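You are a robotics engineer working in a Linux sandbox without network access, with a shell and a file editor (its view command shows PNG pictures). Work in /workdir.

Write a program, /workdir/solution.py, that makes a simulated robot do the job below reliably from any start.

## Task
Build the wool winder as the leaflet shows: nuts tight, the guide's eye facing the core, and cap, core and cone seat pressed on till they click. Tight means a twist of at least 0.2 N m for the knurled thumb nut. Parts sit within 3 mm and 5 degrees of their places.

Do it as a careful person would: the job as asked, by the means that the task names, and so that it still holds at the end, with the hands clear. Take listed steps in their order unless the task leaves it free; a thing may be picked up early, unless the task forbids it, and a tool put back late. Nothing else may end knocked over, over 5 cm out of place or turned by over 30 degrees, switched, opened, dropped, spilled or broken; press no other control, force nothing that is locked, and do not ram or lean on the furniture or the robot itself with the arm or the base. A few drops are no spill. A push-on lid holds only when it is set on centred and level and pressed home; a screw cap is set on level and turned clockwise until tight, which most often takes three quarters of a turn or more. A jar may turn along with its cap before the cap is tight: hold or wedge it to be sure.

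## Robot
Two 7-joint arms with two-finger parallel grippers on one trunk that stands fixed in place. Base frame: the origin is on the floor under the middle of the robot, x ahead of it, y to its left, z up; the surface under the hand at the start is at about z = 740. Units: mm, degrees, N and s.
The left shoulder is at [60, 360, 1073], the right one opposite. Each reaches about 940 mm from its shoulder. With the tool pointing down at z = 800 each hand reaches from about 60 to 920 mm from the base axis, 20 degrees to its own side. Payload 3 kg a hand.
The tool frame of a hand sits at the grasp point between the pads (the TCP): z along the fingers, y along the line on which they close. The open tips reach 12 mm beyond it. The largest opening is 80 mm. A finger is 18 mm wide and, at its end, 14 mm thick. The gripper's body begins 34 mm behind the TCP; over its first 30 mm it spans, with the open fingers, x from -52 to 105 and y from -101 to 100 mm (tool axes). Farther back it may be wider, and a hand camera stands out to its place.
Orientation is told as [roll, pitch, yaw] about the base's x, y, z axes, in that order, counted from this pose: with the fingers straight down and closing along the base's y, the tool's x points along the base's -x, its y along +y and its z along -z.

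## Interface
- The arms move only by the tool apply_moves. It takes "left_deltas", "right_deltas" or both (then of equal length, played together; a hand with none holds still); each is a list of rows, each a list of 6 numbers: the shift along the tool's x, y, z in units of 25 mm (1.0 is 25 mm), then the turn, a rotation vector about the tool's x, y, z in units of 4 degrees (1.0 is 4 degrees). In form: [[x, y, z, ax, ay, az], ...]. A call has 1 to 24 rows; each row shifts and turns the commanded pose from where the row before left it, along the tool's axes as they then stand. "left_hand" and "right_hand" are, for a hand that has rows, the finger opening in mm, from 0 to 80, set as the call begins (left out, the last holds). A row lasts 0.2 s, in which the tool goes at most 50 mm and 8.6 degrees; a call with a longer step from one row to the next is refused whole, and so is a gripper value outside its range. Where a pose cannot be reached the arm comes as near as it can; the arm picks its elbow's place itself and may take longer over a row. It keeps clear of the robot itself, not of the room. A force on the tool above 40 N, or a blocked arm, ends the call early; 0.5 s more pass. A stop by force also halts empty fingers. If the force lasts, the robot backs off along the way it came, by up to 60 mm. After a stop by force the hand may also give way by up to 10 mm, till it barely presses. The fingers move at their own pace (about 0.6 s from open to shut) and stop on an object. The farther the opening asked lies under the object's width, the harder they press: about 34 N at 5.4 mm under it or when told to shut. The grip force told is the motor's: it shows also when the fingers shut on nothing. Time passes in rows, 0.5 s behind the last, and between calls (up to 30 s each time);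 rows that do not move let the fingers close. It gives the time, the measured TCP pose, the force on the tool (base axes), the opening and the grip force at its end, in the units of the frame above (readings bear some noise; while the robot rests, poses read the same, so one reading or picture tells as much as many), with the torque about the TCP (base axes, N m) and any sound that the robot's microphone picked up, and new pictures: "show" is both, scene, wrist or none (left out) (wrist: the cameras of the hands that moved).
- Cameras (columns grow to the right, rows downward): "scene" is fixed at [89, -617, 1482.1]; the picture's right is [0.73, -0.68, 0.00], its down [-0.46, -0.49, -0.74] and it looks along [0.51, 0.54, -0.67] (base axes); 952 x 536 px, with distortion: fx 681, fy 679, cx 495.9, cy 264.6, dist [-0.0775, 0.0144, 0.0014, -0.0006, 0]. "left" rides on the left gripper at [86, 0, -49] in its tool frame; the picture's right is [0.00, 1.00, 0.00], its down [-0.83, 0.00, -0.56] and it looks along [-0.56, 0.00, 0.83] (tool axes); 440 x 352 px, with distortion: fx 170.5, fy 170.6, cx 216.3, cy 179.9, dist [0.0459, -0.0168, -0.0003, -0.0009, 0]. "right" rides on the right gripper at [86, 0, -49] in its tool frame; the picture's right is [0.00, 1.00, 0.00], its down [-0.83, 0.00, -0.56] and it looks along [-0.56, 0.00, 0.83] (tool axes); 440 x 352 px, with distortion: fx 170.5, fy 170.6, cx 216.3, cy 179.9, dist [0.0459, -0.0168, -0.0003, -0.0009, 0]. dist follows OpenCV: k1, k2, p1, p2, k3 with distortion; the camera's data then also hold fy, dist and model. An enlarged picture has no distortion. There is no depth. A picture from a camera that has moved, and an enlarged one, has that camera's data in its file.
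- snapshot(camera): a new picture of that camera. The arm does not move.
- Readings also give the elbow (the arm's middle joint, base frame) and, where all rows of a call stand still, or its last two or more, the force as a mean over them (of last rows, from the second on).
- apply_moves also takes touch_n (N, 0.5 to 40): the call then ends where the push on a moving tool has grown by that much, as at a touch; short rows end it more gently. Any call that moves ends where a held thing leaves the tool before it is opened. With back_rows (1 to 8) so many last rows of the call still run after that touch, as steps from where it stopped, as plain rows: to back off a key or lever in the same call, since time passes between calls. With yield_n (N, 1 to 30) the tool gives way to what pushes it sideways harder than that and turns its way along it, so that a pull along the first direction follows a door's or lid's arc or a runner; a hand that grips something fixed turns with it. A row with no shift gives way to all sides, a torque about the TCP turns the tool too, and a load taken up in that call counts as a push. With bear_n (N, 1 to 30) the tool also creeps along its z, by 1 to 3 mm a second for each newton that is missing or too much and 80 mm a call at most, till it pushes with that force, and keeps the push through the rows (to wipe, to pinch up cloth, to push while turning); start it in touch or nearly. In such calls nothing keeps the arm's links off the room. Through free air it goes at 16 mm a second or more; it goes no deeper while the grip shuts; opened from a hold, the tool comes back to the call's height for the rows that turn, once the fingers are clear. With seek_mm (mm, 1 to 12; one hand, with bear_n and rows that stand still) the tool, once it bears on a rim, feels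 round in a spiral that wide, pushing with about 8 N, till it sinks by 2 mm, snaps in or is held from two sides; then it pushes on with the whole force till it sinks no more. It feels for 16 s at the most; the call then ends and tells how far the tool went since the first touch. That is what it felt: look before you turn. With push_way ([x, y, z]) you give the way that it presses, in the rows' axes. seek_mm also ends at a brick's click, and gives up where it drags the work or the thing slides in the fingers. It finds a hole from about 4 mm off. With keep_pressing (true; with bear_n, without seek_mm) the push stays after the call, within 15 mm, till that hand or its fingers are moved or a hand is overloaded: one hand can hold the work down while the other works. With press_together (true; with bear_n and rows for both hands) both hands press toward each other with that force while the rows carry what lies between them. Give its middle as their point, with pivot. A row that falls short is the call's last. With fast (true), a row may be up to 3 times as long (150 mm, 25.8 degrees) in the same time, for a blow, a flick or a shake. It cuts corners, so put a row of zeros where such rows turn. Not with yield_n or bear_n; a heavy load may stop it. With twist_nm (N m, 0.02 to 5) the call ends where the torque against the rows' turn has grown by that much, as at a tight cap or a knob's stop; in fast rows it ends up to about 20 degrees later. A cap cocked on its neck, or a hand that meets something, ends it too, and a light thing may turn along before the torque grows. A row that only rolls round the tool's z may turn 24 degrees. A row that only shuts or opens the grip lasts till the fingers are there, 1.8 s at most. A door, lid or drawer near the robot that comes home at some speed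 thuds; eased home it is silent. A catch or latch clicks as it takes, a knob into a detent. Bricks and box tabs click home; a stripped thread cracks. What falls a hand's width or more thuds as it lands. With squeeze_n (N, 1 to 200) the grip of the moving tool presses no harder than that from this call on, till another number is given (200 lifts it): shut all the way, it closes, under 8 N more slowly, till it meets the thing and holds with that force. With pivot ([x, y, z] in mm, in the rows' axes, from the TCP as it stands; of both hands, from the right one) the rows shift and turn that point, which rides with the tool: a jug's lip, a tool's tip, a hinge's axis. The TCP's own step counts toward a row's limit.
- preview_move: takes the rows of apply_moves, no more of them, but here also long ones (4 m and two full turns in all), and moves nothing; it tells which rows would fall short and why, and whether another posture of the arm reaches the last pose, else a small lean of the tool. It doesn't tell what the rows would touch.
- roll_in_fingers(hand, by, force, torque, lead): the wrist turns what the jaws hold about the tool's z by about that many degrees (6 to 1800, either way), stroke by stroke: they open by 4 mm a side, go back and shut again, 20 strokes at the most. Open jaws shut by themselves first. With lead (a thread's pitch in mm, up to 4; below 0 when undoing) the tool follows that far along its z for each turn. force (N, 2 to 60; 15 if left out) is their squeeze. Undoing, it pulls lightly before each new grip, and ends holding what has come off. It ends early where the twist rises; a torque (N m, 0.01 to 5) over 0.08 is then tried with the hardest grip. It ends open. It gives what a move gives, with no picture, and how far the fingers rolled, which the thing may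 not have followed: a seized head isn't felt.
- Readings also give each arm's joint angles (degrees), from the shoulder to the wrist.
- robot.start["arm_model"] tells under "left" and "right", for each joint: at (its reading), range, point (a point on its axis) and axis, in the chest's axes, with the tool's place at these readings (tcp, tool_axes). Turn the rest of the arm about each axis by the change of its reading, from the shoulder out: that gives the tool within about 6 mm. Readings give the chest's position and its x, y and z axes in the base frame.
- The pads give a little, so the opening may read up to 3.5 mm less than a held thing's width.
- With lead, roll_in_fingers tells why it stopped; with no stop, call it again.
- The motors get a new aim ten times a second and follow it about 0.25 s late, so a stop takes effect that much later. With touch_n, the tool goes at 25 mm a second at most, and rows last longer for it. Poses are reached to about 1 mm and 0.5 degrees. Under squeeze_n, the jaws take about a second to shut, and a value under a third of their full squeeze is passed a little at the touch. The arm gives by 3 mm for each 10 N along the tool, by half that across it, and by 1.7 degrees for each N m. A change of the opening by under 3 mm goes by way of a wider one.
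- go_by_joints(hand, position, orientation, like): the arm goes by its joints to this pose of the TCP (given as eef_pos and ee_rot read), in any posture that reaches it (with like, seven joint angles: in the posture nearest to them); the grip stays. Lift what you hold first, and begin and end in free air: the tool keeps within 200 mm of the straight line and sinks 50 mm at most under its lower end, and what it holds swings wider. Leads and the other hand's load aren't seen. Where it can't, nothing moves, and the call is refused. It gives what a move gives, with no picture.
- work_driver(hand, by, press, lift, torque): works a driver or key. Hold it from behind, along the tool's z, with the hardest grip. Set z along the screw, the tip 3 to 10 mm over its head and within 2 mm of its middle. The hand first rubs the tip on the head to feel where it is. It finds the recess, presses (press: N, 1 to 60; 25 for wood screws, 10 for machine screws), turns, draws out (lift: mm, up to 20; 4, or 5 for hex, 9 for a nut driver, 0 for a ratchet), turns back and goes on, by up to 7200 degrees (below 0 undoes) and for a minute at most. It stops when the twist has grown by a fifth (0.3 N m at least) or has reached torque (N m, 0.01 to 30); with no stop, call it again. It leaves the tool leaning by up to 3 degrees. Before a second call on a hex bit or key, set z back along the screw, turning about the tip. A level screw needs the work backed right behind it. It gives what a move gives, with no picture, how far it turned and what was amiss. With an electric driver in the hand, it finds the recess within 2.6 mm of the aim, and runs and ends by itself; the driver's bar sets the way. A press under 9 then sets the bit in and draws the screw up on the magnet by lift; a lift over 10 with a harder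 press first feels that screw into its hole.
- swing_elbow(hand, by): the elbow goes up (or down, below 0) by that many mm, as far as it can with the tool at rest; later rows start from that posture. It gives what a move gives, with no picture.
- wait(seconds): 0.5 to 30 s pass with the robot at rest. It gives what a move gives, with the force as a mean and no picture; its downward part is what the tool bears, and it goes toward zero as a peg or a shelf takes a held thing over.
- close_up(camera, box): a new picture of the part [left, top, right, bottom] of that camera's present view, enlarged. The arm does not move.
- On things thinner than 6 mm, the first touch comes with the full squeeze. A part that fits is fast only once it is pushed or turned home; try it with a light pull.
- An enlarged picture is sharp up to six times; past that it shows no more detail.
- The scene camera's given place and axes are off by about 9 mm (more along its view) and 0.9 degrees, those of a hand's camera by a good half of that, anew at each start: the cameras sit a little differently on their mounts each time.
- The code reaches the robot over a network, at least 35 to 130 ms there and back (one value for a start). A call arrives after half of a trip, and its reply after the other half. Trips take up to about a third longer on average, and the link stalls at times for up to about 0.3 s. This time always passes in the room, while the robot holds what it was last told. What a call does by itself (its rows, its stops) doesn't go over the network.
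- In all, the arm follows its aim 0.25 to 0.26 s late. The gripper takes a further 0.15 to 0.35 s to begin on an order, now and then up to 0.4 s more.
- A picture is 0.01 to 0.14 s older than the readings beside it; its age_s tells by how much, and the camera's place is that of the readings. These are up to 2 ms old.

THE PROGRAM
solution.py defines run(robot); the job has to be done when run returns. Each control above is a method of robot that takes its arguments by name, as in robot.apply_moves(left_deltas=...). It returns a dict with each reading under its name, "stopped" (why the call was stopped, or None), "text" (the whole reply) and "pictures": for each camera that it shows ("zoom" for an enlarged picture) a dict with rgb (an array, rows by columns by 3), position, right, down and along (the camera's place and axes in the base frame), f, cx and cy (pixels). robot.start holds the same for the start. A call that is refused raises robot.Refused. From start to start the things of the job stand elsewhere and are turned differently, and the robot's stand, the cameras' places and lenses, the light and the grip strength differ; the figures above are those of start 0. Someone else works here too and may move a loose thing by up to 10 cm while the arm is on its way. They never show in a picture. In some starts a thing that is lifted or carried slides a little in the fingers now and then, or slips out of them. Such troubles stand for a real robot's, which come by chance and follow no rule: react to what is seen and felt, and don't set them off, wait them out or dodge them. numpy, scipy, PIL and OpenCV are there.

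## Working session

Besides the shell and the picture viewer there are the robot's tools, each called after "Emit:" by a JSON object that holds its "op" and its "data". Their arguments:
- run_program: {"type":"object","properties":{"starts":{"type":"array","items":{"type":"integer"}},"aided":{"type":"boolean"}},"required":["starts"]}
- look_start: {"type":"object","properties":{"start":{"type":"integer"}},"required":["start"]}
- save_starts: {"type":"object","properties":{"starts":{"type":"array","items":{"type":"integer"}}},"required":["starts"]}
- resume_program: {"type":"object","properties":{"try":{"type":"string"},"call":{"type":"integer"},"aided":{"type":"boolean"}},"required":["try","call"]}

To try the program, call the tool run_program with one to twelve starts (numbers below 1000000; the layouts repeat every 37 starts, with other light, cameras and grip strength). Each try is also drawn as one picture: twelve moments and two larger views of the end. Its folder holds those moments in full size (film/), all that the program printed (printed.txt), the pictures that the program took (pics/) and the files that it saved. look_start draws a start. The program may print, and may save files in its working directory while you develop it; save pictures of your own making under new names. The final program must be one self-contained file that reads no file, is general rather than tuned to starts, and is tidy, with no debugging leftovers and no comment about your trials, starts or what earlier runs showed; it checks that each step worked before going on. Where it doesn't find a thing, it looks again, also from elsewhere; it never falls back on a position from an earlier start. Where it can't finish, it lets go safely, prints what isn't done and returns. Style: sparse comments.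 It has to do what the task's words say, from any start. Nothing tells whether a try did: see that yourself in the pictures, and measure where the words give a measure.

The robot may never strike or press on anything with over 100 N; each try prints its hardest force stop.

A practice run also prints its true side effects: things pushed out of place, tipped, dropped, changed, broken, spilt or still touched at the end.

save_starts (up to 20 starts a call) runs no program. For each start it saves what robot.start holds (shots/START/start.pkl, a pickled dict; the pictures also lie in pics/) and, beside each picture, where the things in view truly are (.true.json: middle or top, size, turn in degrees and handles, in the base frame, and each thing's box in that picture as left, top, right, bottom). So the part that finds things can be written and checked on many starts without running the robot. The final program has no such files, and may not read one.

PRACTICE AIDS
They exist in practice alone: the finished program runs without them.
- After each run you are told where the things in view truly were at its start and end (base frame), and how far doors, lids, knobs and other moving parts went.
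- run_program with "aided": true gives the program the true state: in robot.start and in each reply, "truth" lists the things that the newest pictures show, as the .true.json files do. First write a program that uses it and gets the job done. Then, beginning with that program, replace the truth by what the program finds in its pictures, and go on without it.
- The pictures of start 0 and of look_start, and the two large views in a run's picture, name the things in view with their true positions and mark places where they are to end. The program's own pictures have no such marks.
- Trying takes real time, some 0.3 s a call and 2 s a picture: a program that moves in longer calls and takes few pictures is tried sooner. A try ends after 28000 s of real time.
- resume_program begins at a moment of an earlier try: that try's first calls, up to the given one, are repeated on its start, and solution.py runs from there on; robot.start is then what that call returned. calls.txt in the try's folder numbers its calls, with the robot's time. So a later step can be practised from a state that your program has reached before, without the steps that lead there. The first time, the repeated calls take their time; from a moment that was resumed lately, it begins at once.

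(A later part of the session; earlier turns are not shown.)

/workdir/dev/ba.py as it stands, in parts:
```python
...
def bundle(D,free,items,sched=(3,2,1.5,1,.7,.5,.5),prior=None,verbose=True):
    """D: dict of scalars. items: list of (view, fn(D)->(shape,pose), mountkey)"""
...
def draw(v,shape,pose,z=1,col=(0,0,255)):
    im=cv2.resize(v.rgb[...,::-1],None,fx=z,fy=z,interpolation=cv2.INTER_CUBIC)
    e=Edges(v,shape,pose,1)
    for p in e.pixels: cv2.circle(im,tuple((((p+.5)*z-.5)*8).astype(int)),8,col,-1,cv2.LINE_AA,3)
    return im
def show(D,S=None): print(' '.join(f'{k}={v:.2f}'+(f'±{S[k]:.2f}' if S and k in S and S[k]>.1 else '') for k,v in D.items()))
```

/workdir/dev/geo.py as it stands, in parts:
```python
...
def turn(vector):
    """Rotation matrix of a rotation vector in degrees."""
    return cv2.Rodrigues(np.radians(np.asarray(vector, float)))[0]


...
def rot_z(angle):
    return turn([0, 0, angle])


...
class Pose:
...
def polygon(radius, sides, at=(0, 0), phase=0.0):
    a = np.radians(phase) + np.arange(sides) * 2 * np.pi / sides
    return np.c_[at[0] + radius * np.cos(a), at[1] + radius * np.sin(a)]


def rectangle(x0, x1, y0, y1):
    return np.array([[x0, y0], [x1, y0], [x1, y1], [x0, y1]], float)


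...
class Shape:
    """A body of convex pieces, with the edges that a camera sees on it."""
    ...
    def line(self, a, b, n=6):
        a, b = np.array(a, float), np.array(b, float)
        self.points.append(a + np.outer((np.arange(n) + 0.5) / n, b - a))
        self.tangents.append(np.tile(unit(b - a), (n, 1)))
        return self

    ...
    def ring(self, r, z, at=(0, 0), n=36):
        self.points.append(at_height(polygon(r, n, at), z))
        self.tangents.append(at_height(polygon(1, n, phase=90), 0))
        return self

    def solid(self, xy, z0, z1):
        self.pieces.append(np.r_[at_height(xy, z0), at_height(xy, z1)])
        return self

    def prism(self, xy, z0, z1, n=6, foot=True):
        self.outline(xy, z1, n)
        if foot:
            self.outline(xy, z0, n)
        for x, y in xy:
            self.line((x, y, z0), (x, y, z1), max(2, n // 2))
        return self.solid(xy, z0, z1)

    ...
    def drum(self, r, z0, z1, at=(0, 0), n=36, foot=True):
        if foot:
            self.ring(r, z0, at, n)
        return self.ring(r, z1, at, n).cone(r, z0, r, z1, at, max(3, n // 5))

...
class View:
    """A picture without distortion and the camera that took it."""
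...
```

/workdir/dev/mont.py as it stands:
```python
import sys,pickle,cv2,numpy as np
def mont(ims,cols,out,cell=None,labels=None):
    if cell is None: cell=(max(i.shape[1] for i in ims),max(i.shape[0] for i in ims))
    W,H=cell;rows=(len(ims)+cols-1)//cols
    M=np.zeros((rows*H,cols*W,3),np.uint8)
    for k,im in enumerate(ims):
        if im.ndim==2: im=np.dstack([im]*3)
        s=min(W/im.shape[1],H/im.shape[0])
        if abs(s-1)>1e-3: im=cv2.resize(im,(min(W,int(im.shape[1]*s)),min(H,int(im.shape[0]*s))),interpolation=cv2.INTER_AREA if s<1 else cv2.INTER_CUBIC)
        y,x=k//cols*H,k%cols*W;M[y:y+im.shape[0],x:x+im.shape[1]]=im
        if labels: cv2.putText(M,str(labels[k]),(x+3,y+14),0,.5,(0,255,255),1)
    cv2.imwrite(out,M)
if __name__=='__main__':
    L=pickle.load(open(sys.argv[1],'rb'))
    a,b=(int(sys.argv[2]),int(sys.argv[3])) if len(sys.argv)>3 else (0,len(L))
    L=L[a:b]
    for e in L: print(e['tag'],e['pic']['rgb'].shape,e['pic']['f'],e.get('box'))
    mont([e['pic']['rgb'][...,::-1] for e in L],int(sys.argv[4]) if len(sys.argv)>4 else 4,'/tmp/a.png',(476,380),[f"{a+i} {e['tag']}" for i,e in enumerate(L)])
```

View /tmp/a.png

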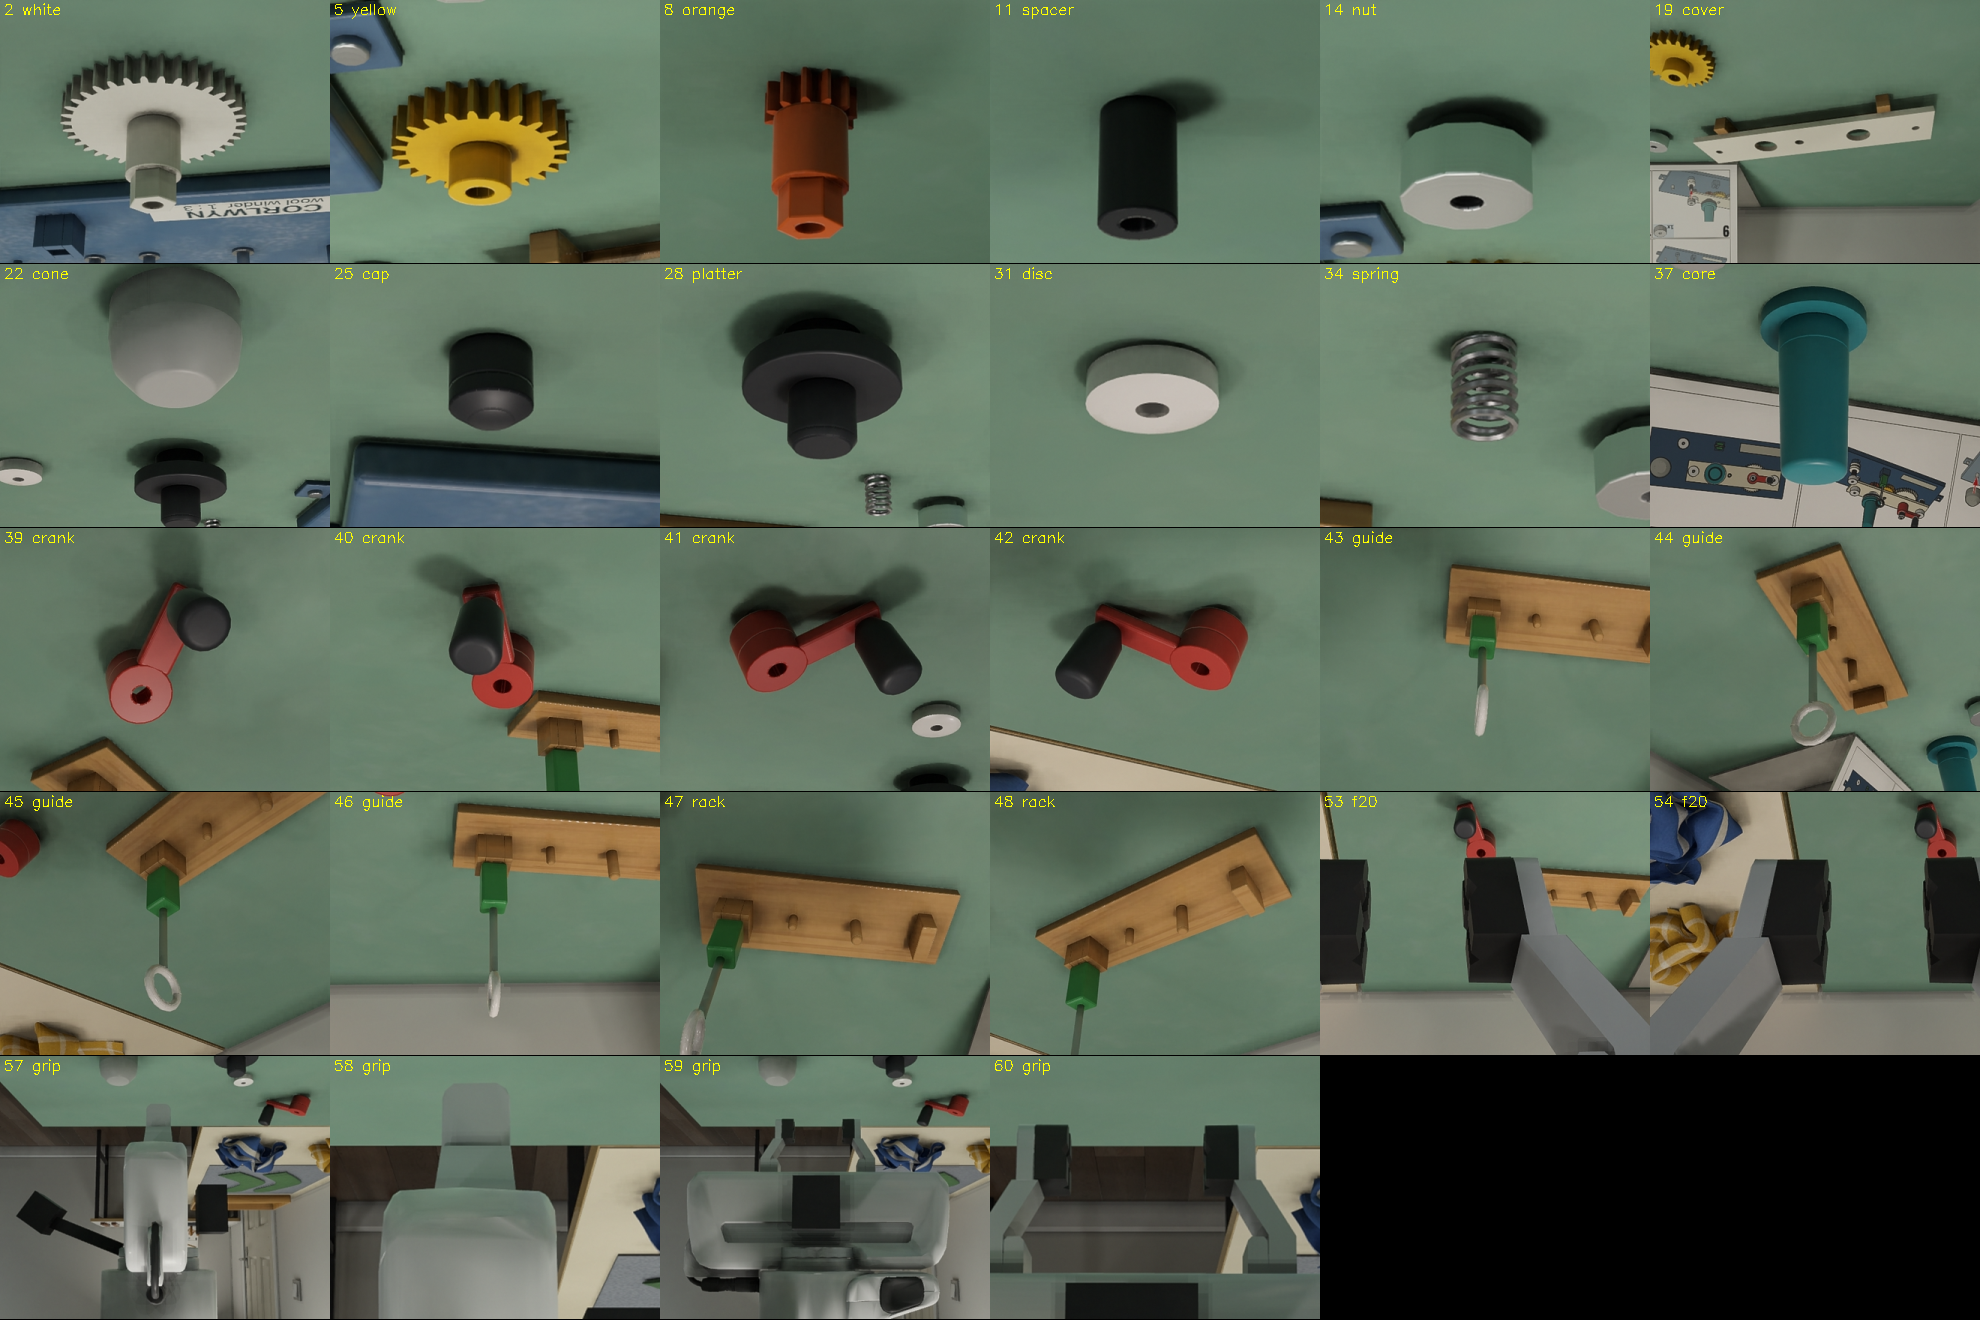

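```bash
cd /workdir/dev; cat > fit_parts.py <<'EOF'
from ba import *
L=pickle.load(open('/workdir/runs/006_start2/log.pkl','rb'))
C=pickle.load(open('/tmp/D2.pkl','rb'));CAM={k:v for k,v in C.items() if k[:4] in('left','righ')}
def teeth(S,n,root,tip,z,wr,wt):
    for k in range(n):
        Q=rot_z(360*k/n)
        for s in(1,-1):S.line(Q@[root+1,s*wr,z],Q@[tip-.3,s*wt,z],2)
        S.line(Q@[tip,-wt,z],Q@[tip,wt,z],1)
def P(g):return Pose([g['x'],g['y'],740],rot_z(g.get('yaw',0)))
def gear(n):
    def f(g):
        S=Shape();teeth(S,n,g['tip']-4.2,g['tip'],g['h0'],g['wr'],g['wt']);S.solid(polygon(g['tip']-3,24),0,g['h0'])
        S.drum(g['r'],g['h0'],g['h1'])
        if 'hx' in g:S.prism(polygon(g['hx'],6,phase=g['ph']),g['h1'],g['h2']).ring(g['b'],g['h2'],n=24)
        else:S.ring(g['b'],g['h1'],n=24)
        return S,P(g)
    return f
def tube(g): return Shape().drum(g['r'],0,g['h']).ring(g['b'],g['h'],n=24),P(g)
def nut(g): return Shape().prism(polygon(g['r'],12),g['h0'],g['h'],4).ring(g['b'],g['h'],n=24),P(g)
def cap(g): return Shape().drum(g['r'],0,g['h0']).ring(g['r'],g['hm']).cone(g['r'],g['h0'],g['r1'],g['h']).ring(g['r1'],g['h']),P(g)
def cone(g): return Shape().drum(g['r'],0,g['h0']).cone(g['r'],g['h0'],g['r1'],g['h1']).cone(g['r1'],g['h1'],g['r2'],g['h']).ring(g['r2'],g['h']),P(g)
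def platter(g): return Shape().drum(g['r0'],0,g['h0']).drum(g['r'],g['h0'],g['h1']).drum(g['r1'],g['h1'],g['h2']).cone(g['r1'],g['h2'],g['r2'],g['h']).ring(g['r2'],g['h']),P(g)
def core(g): return Shape().drum(g['r'],0,g['h0']).drum(g['r1'],g['h0'],g['h1']).cone(g['r1'],g['h1'],g['r2'],g['h'],n=20).ring(g['r2'],g['h']),P(g)
def spring(g): return Shape().drum(g['r'],g['h0'],g['h']).ring(g['b'],g['h']),P(g)
def cover(g):
    S=Shape().prism(rectangle(g['u0'],g['u1'],-g['w'],g['w']),g['z0'],g['z1'],30)
    for u,r in((g['s1'],g['rs']),(0,g['rA']),(g['B'],g['rB']),(g['C'],g['rC']),(g['s2'],g['rs'])):S.ring(r,g['z1'],(u,0),24)
    return S,P(g)
def crank(g):
    S=Shape().drum(g['r'],0,g['h']).ring(g['r'],g['hm']).ring(g['b'],g['h'],n=20).prism(rectangle(10,g['l'],-g['w'],g['w']),g['a0'],g['a1'],12).drum(g['rk'],g['a1'],g['hk'],(g['k'],0))
    return S,Pose([g['x'],g['y'],g['z']],rot_z(g['yaw'])@turn([0,g['tilt'],0]))
def guide(g):
    S=Shape().prism(rectangle(-g['a'],g['a'],-g['b'],g['b']),g['z0'],g['z1'],10).cone(g['rr'],g['z1'],g['rr'],g['ze']-g['R'],n=20)
    for r in(g['R'],g['Ri']):
        q=polygon(r,30);S.points.append(np.c_[q[:,0],q[:,0]*0,q[:,1]+g['ze']]);q=polygon(1,30,phase=90);S.tangents.append(np.c_[q[:,0],q[:,0]*0,q[:,1]])
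    return S,P(g)
def rack(g):
    S=Shape().prism(rectangle(-g['a'],g['a'],g['v0'],g['v1']),0,g['t'],20).prism(rectangle(-g['k'],g['k'],-g['k'],g['k']),g['t'],g['hk']).drum(g['r1'],g['t'],g['h1'],(0,g['p1']),16).drum(g['r2'],g['t'],g['h2'],(0,g['p2']),16).prism(rectangle(-g['ba'],g['ba'],g['b0'],g['b1']),g['t'],g['hb'])
    S.solid(rectangle(-8,8,-8,8),26,58)
    return S,P(g)
M=dict(
 white=(gear(36),dict(x=506,y=175,yaw=125,tip=37.6,h0=10,wr=1.7,wt=.7,r=10,h1=32,hx=9.2,ph=0,h2=44,b=4.3)),
 yellow=(gear(24),dict(x=699,y=319,yaw=84,tip=25.6,h0=10,wr=1.7,wt=.7,r=9,h1=22,b=4.3)),
 orange=(gear(12),dict(x=720,y=602,yaw=77,tip=13.6,h0=10,wr=1.6,wt=.6,r=10,h1=32,hx=9.2,ph=0,h2=44,b=4.3)),
 spacer=(tube,dict(x=473,y=549,r=8,h=25,b=3.6)),
 nut=(nut,dict(x=606,y=333,yaw=-142,r=13.5,h0=4,h=16,b=3.2)),
 cover=(cover,dict(x=800-48.7*np.cos(np.radians(-76)),y=417-48.7*np.sin(np.radians(-76)),yaw=-76,u0=-69.3,u1=166.7,w=26,z0=14,z1=20,s1=-55.4,B=61.5,C=98.4,s2=152.9,rs=3.7,rA=11.5,rB=4.7,rC=11.5)),
 cone=(cone,dict(x=480,y=-205,r=25,h0=18,r1=22,h1=30,r2=12,h=42)),
 cap=(cap,dict(x=532,y=-39,r=9,hm=9,h0=13,r1=4.5,h=16)),
 platter=(platter,dict(x=612,y=-175,r0=16,h0=14,r=27,h1=22,r1=11,h2=38,r2=9,h=41)),
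 disc=(tube,dict(x=639,y=-269,r=14,h=9,b=3.6)),
 spring=(spring,dict(x=735,y=-126,r=6.5,h0=.7,h=17.5,b=4.8)),
 core=(core,dict(x=817,y=-17,r=26,h0=6,r1=17,h1=20,r2=14,h=80)),
 crank=(crank,dict(x=738,y=-341,z=746,yaw=201,tilt=23,r=15,h=22,hm=12,b=4.3,l=54,w=8,a0=15,a1=22,rk=10,hk=56,k=44)),
 guide=(guide,dict(x=828,y=-288,yaw=-7,a=8,b=8,z0=27,z1=56,rr=2.5,ze=110,R=14.5,Ri=9.5)),
 rack=(rack,dict(x=828,y=-288,yaw=-7,a=26,v0=-20,v1=145,t=8,k=11,hk=26,r1=3,h1=24,p1=40,r2=4,h2=30,p2=80,ba=15,b0=120,b1=130,hb=28)),
)
def fit(n,sched=(2,1.5,1,.7,.5,.3,.3),first=True,**over):
    f,g=M[n];g={**g,**over};V=[(View(e['pic'],np.array([CAM[f"{e['side']}{i}"] for i in range(7)])),e['side']) for e in L if e['tag']==n]
    it=[(v,f,s) for v,s in V];D={**g,**CAM}
    if first:D,S=bundle(D,[k for k in('x','y','yaw') if k in g],it,(first*1.,.7),verbose=False)
    if sched:D,S=bundle(D,list(g),it,sched,{k:2. for k in g},verbose=False)
    print(n,end=': ');show({k:D[k] for k in g})
    return [draw(v,*f(D),2) for v,s in V]
if __name__=='__main__':
    ims=[]
    for n in sys.argv[1:]:ims+=fit(n,(1,.7,.5,.3,.3))[-2:]
    mont(ims,4,'/tmp/a.png',(480,384))
EOF
python3 fit_parts.py white yellow orange spacer nut cap platter disc spring core
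```

```text
white: x=506.73 y=175.33 yaw=124.38 tip=38.47 h0=10.63 wr=1.63 wt=0.86 r=11.17 h1=32.33 hx=9.44 ph=0.39 h2=45.13 b=4.03
yellow: x=699.39 y=319.90 yaw=83.69 tip=26.23 h0=10.98 wr=1.58 wt=0.82 r=9.13 h1=23.07 b=4.21
orange: x=719.72 y=602.63 yaw=76.12 tip=13.91 h0=10.88 wr=1.87 wt=0.71 r=11.09 h1=32.98 hx=9.75 ph=1.53 h2=45.33 b=4.16
spacer: x=473.73 y=549.89 r=8.06 h=25.71 b=3.52
nut: x=606.32 y=333.73 yaw=-142.32 r=13.80 h0=6.24 h=17.35 b=3.38
cap: x=531.99 y=-38.89 r=9.06 hm=9.47 h0=13.62 r1=4.96 h=16.55
platter: x=612.15 y=-175.09 r0=14.39 h0=12.77 r=27.35 h1=21.19 r1=11.78 h2=39.31 r2=9.16 h=42.07
disc: x=640.15 y=-269.40 r=13.93 h=9.28 b=3.62
spring: x=735.35 y=-125.89 r=6.72 h0=1.13 h=18.07 b=4.86
core: x=816.80 y=-16.95 r=26.24 h0=8.16 r1=17.09 h1=20.56 r2=14.59 h=81.78
```

View /tmp/a.png

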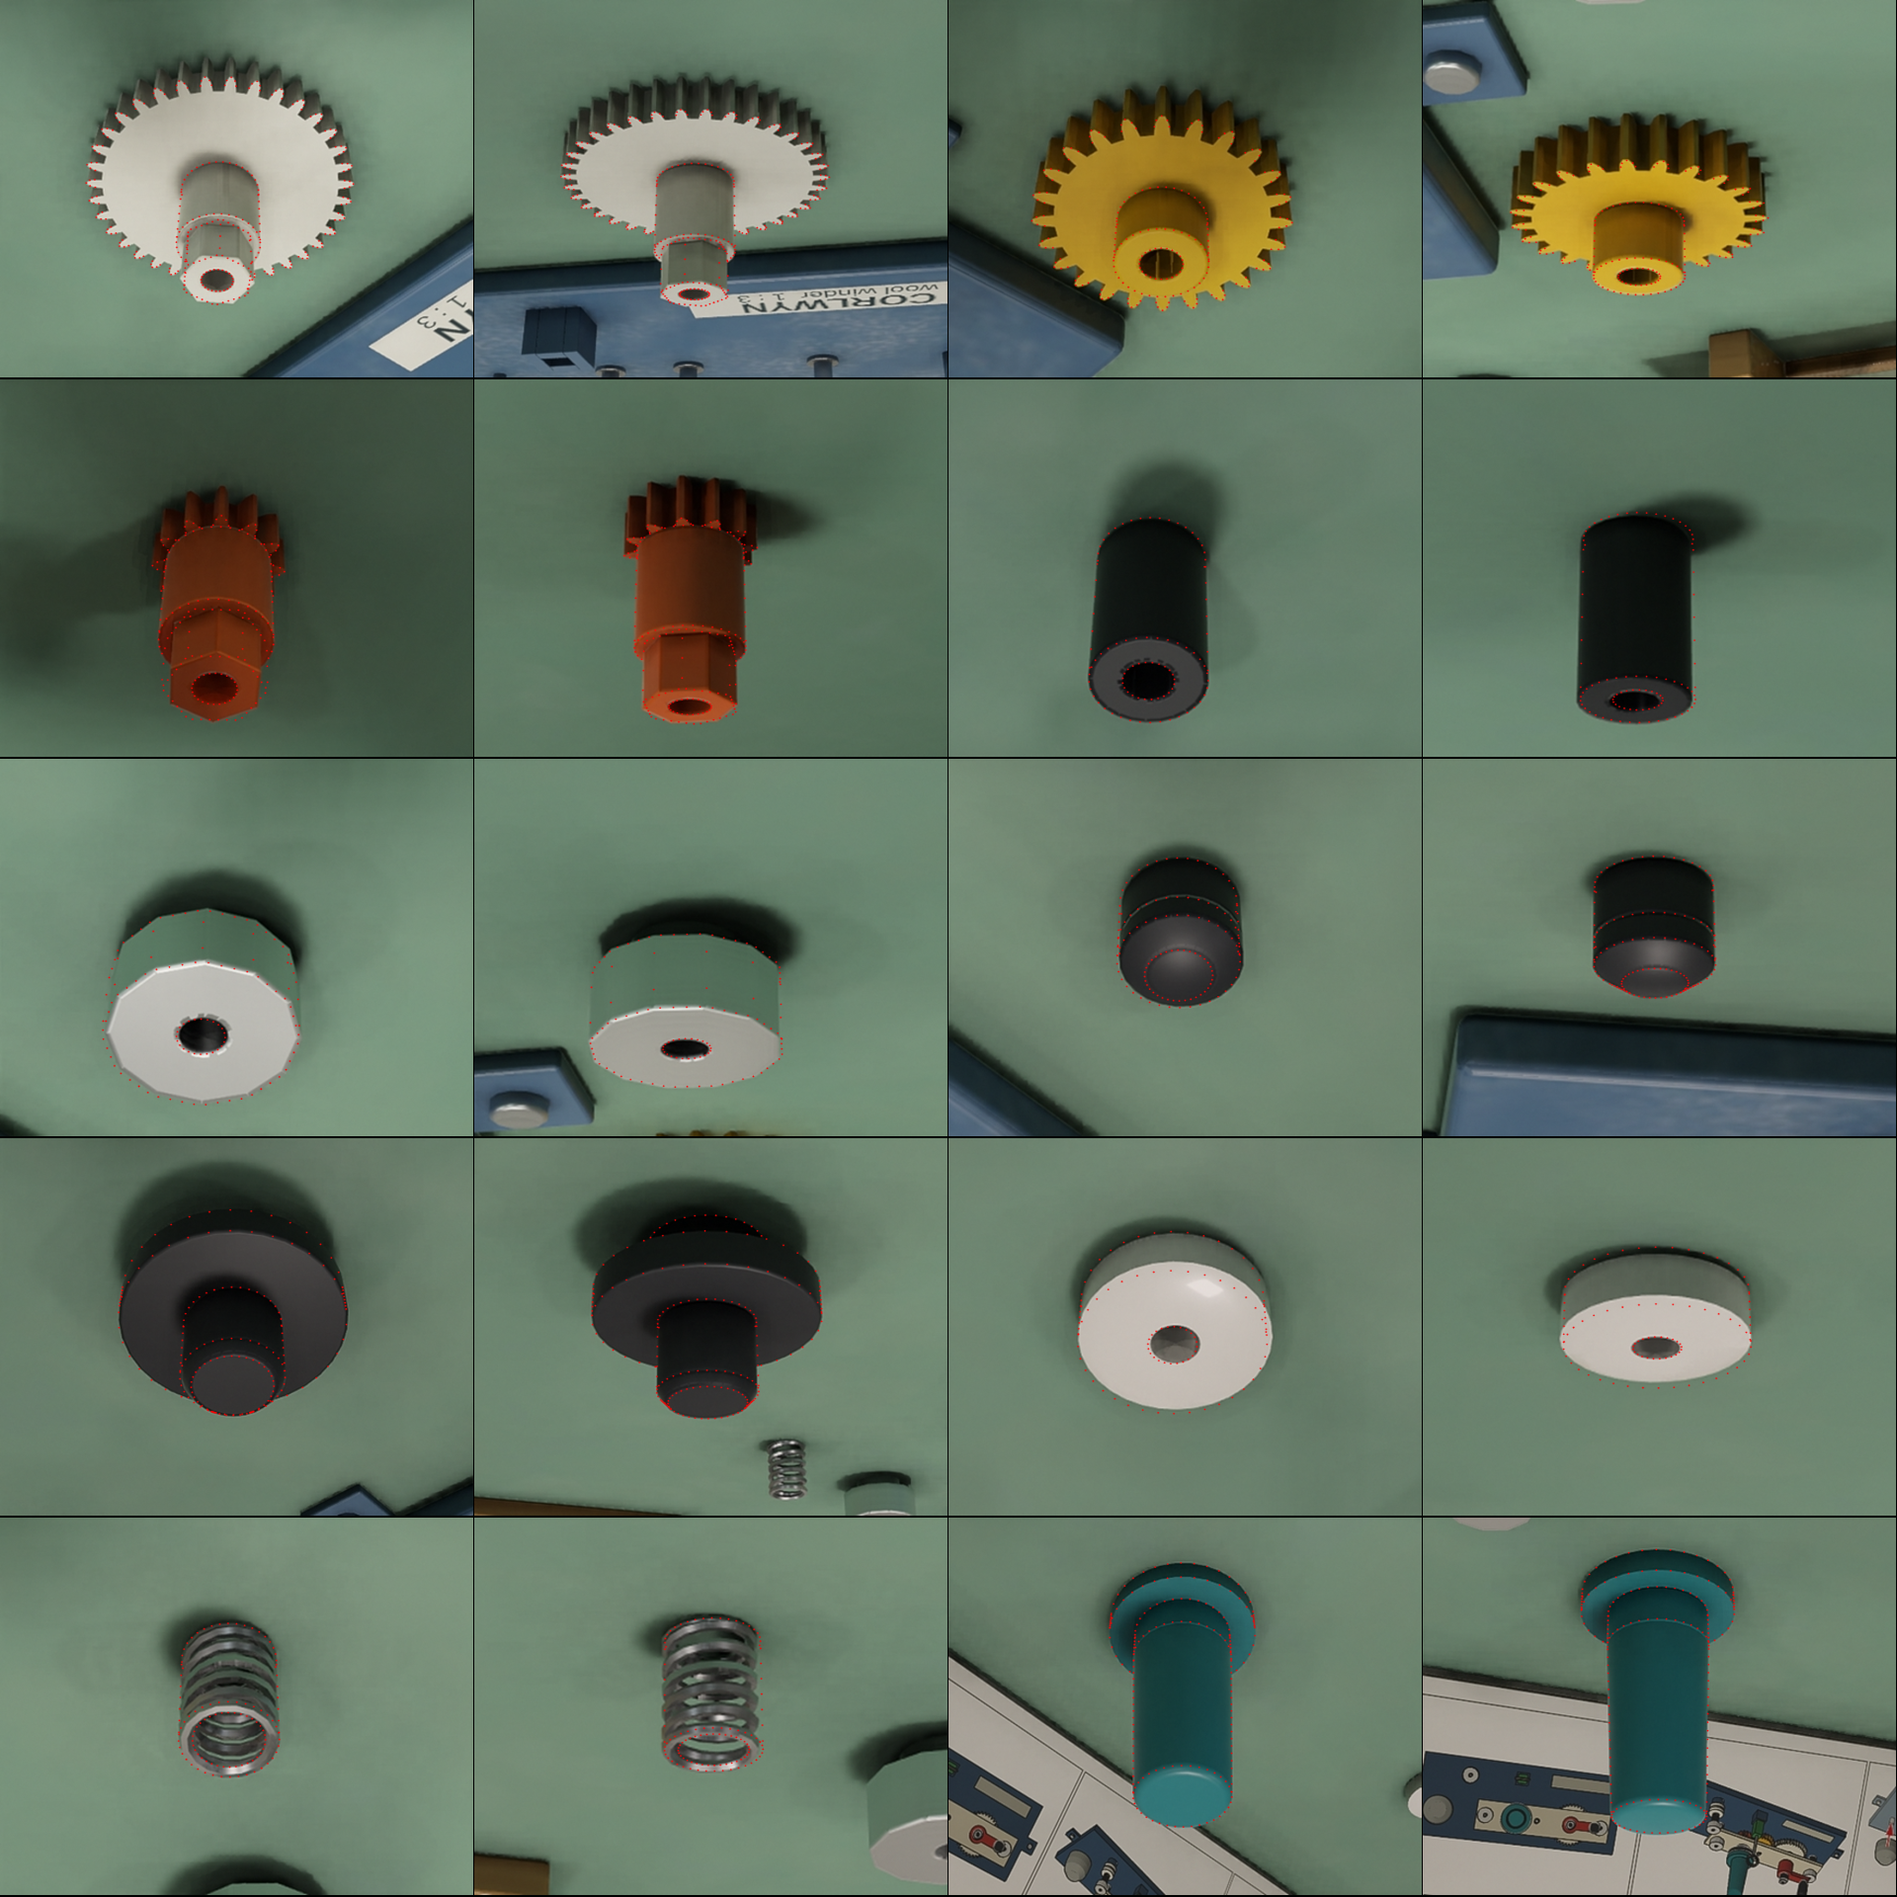

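```bash
cd /workdir/dev; cat > t.py <<'EOF'
from fit_parts import *
M['white'][1].update(ph=30,r=11,tip=38.3,h2=45,h1=33,h0=11);M['orange'][1].update(ph=30,r=11,h2=45,h1=33,h0=11)
def disc(g): return Shape().drum(g['r'],g['h0'],g['h1']).ring(g['b'],g['h'],n=24),P(g)
M['disc']=(disc,dict(x=639.3,y=-269.2,r=14,h0=1.5,h1=8,h=9.4,b=3.6))
ims=[]
for n in['white','orange','disc']:ims+=fit(n,(1,.7,.5,.3,.3))[-1:]
ims+=fit('cover',(1.5,1,.7,.5,.3,.3),first=2)[1:4:2]
v=View([e for e in L if e['tag']=='cone'][0]['pic']);
ims+=fit('cone',(3,2,1.5,1,.7,.5,.3,.3),first=5,x=478,y=-205)
ims+=fit('crank',(2,1.5,1,.7,.5,.3,.3),first=3)[1:]
ims+=fit('guide',(2,1.5,1,.7,.5,.3,.3),first=2)[1:3]
ims+=fit('rack',(4,3,2,1.5,1,.7,.5,.3,.3),first=0)
mont(ims,4,'/tmp/a.png',(480,384))
EOF
python3 t.py
```

```text
white: x=506.30 y=175.39 yaw=124.52 tip=38.41 h0=10.85 wr=1.60 wt=0.86 r=11.18 h1=33.54 hx=9.74 ph=29.72 h2=45.32 b=3.98
orange: x=720.33 y=603.15 yaw=76.21 tip=13.98 h0=10.56 wr=1.63 wt=0.81 r=11.24 h1=32.49 hx=9.51 ph=29.92 h2=44.99 b=4.20
disc: x=640.22 y=-269.45 r=14.31 h0=1.30 h1=8.00 h=9.25 b=3.62
cover: x=789.06 y=464.27 yaw=-76.54 u0=-68.35 u1=167.16 w=26.53 z0=15.50 z1=21.27 s1=-55.49 B=61.24 C=97.15 s2=151.45 rs=3.54 rA=11.72 rB=4.25 rC=11.74
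cone: x=479.06 y=-202.27 r=25.41 h0=17.63 r1=17.95 h1=26.21 r2=13.40 h=42.95
crank: x=737.98 y=-339.39 z=744.04 yaw=203.77 tilt=21.65 r=14.49 h=22.15 hm=11.94 b=5.33 l=53.55 w=6.93 a0=13.01 a1=20.16 rk=9.41 hk=57.82 k=42.94
guide: x=828.67 y=-288.68 yaw=-7.07 a=7.50 b=7.40 z0=26.56 z1=55.63 rr=2.42 ze=112.53 R=13.90 Ri=8.12
rack: x=828.46 y=-289.62 yaw=-7.76 a=30.30 v0=-16.61 v1=147.11 t=7.78 k=11.01 hk=25.87 r1=2.94 h1=21.45 p1=38.48 r2=3.76 h2=28.86 p2=81.17 ba=14.25 b0=122.19 b1=131.71 hb=25.08
```

View /tmp/a.png

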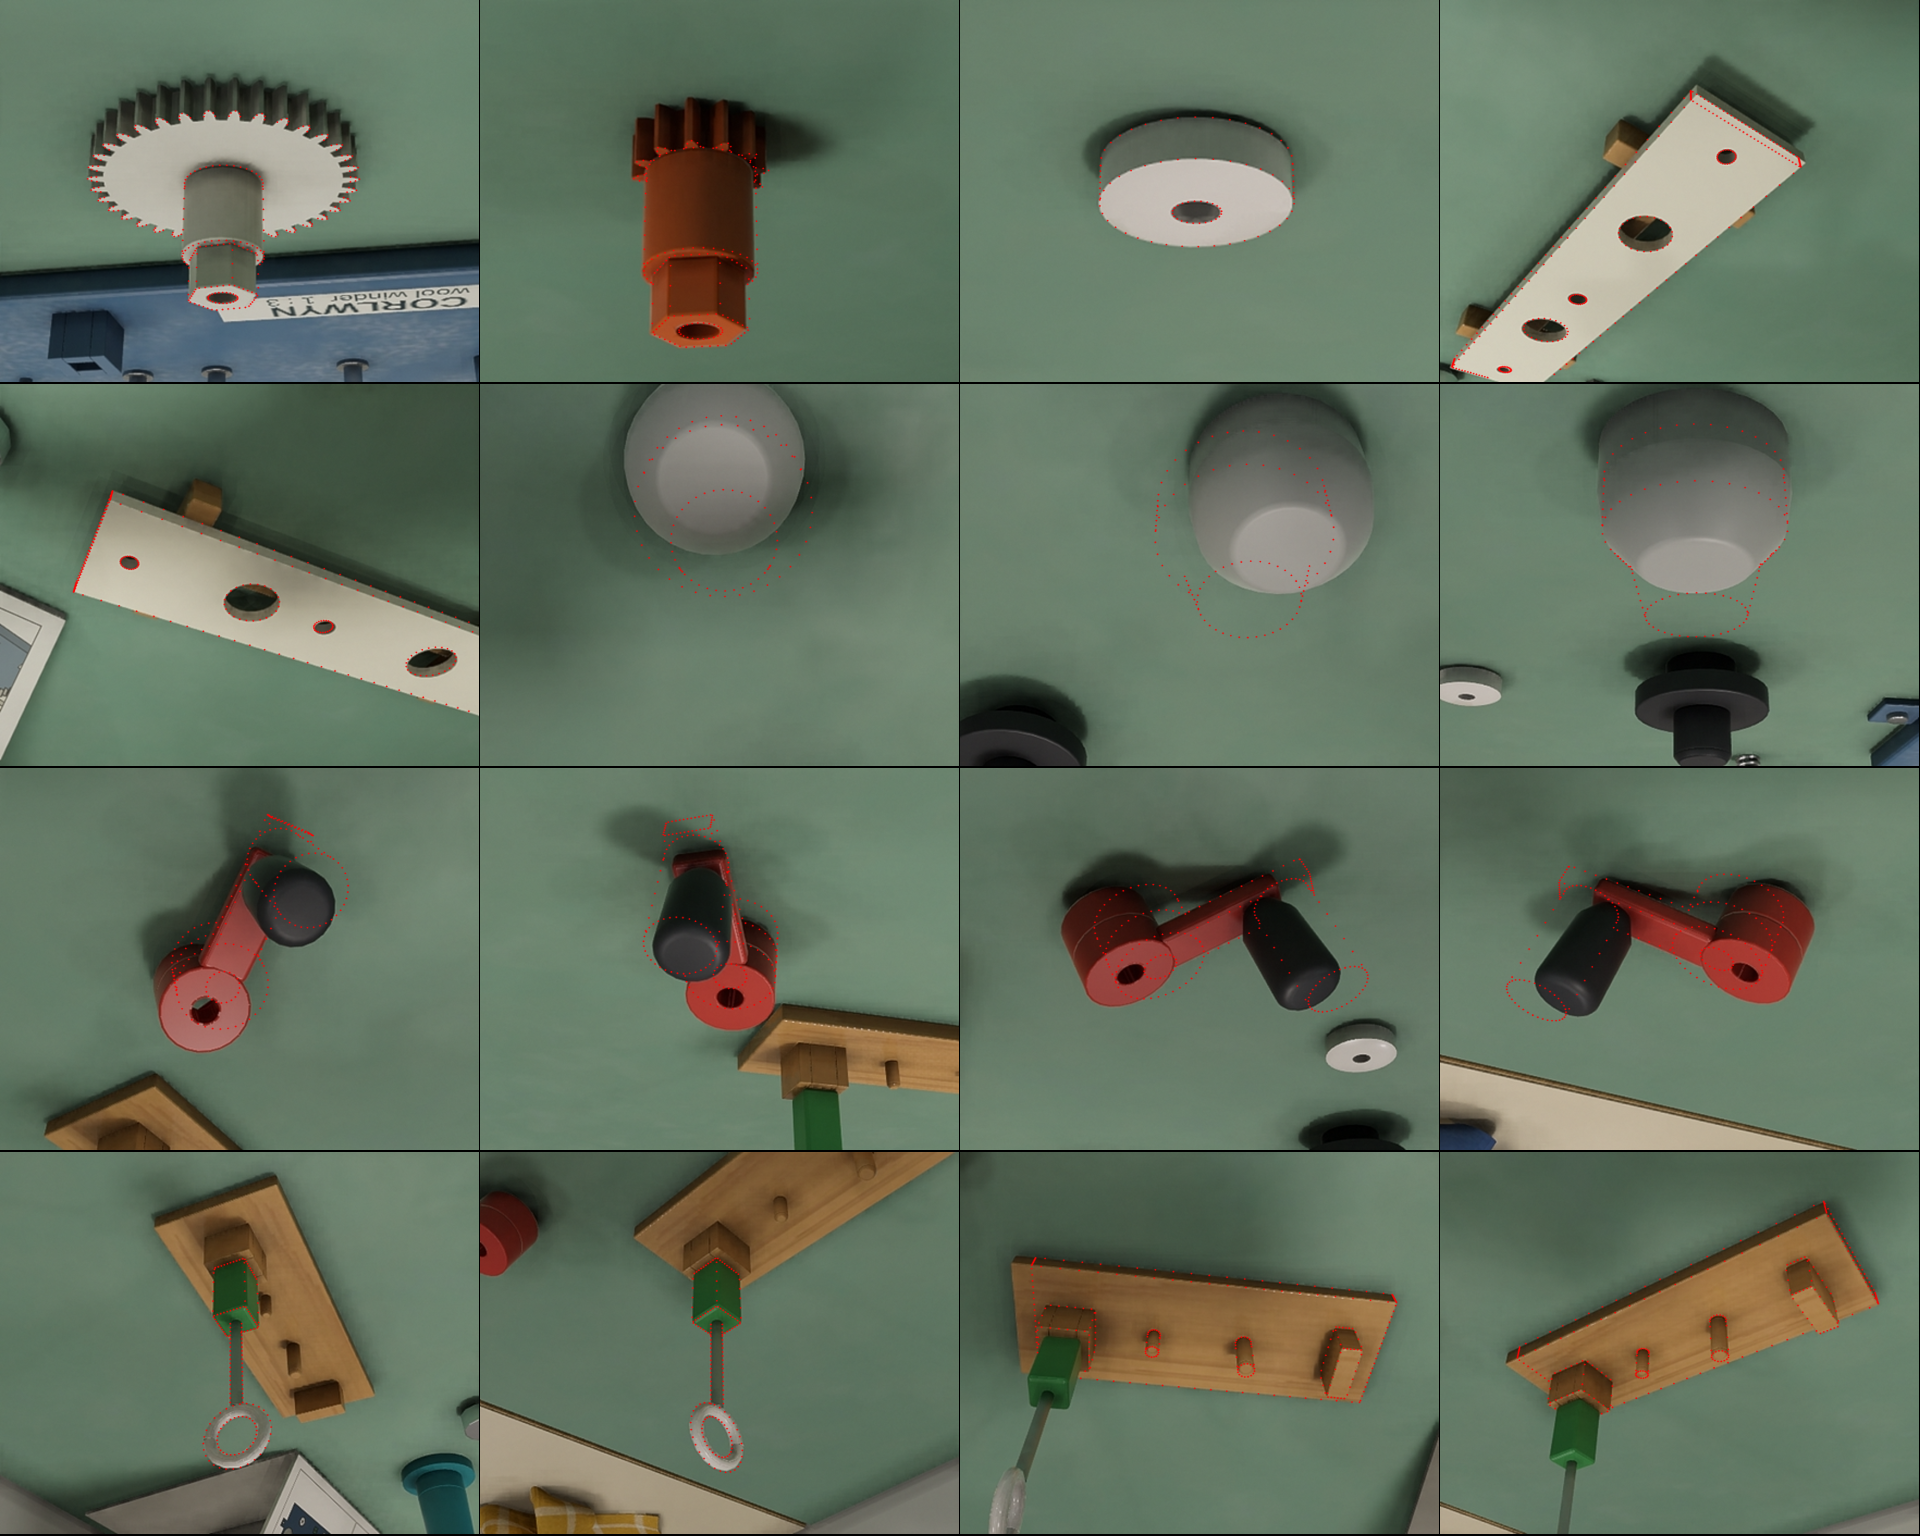

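```bash
cd /workdir/dev; cat > joint.py <<'EOF'
from fit_parts import *
import fit_base as FB
def disc(g): return Shape().drum(g['r'],g['h0'],g['h1']).ring(g['b'],g['h'],n=24),P(g)
M['white'][1].update(ph=30,r=11,tip=38.3,h2=45,h1=33,h0=11);M['orange'][1].update(ph=30,r=11,h2=45,h1=33,h0=11)
M['disc']=(disc,dict(x=639.3,y=-269.2,r=14,h0=1.5,h1=8,h=9.4,b=3.6))
M['cone'][1].update(x=466,y=-205,r=25,h0=16,r1=24,h1=32,r2=13,h=43)
def crank(g):
    S=Shape().drum(g['r'],0,g['h']).ring(g['r'],g['hm']).ring(g['b'],g['h'],n=20).prism(rectangle(12,g['l'],-g['w'],g['w']),g['a0'],g['a1'],12)
    S.cone(g['rk0'],g['a1'],g['rk'],g['hk0'],(g['k'],0),3).cone(g['rk'],g['hk0'],g['rk'],g['hk1'],(g['k'],0)).ring(g['rk2'],g['hk'],(g['k'],0)).cone(g['rk'],g['hk1'],g['rk2'],g['hk'],(g['k'],0),3)
    return S,Pose([g['x'],g['y'],g['z']],rot_z(g['yaw'])@turn([0,g['tilt'],0]))
M['crank']=(crank,dict(x=746,y=-337,z=746,yaw=201,tilt=23,r=15,h=22,hm=12,b=4.3,l=52,w=7,a0=15,a1=22,rk0=7,rk=10,hk0=30,hk1=54,rk2=7,hk=58,k=44))
M['rack'][1].update(a=30,v0=-23,v1=147,b0=122,b1=131,hb=25)
M['cover'][1].update(x=789,y=464.3,yaw=-76.5,z0=15,z1=21)
if __name__=='__main__':
  ims=fit('cone',(3,2,1.5,1,.7,.5,.3,.3),first=3)+fit('crank',(1.5,1,.7,.5,.3,.3),first=2)
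  mont(ims,4,'/tmp/a.png',(480,384))
EOF
python3 joint.py
```

```text
cone: x=464.13 y=-204.98 r=25.35 h0=15.88 r1=23.19 h1=27.35 r2=14.53 h=36.63
crank: x=748.37 y=-337.90 z=745.73 yaw=200.74 tilt=23.32 r=14.58 h=23.77 hm=12.39 b=4.30 l=52.06 w=7.57 a0=17.34 a1=22.99 rk0=5.47 rk=10.08 hk0=31.25 hk1=56.15 rk2=8.04 hk=57.75 k=44.95
```

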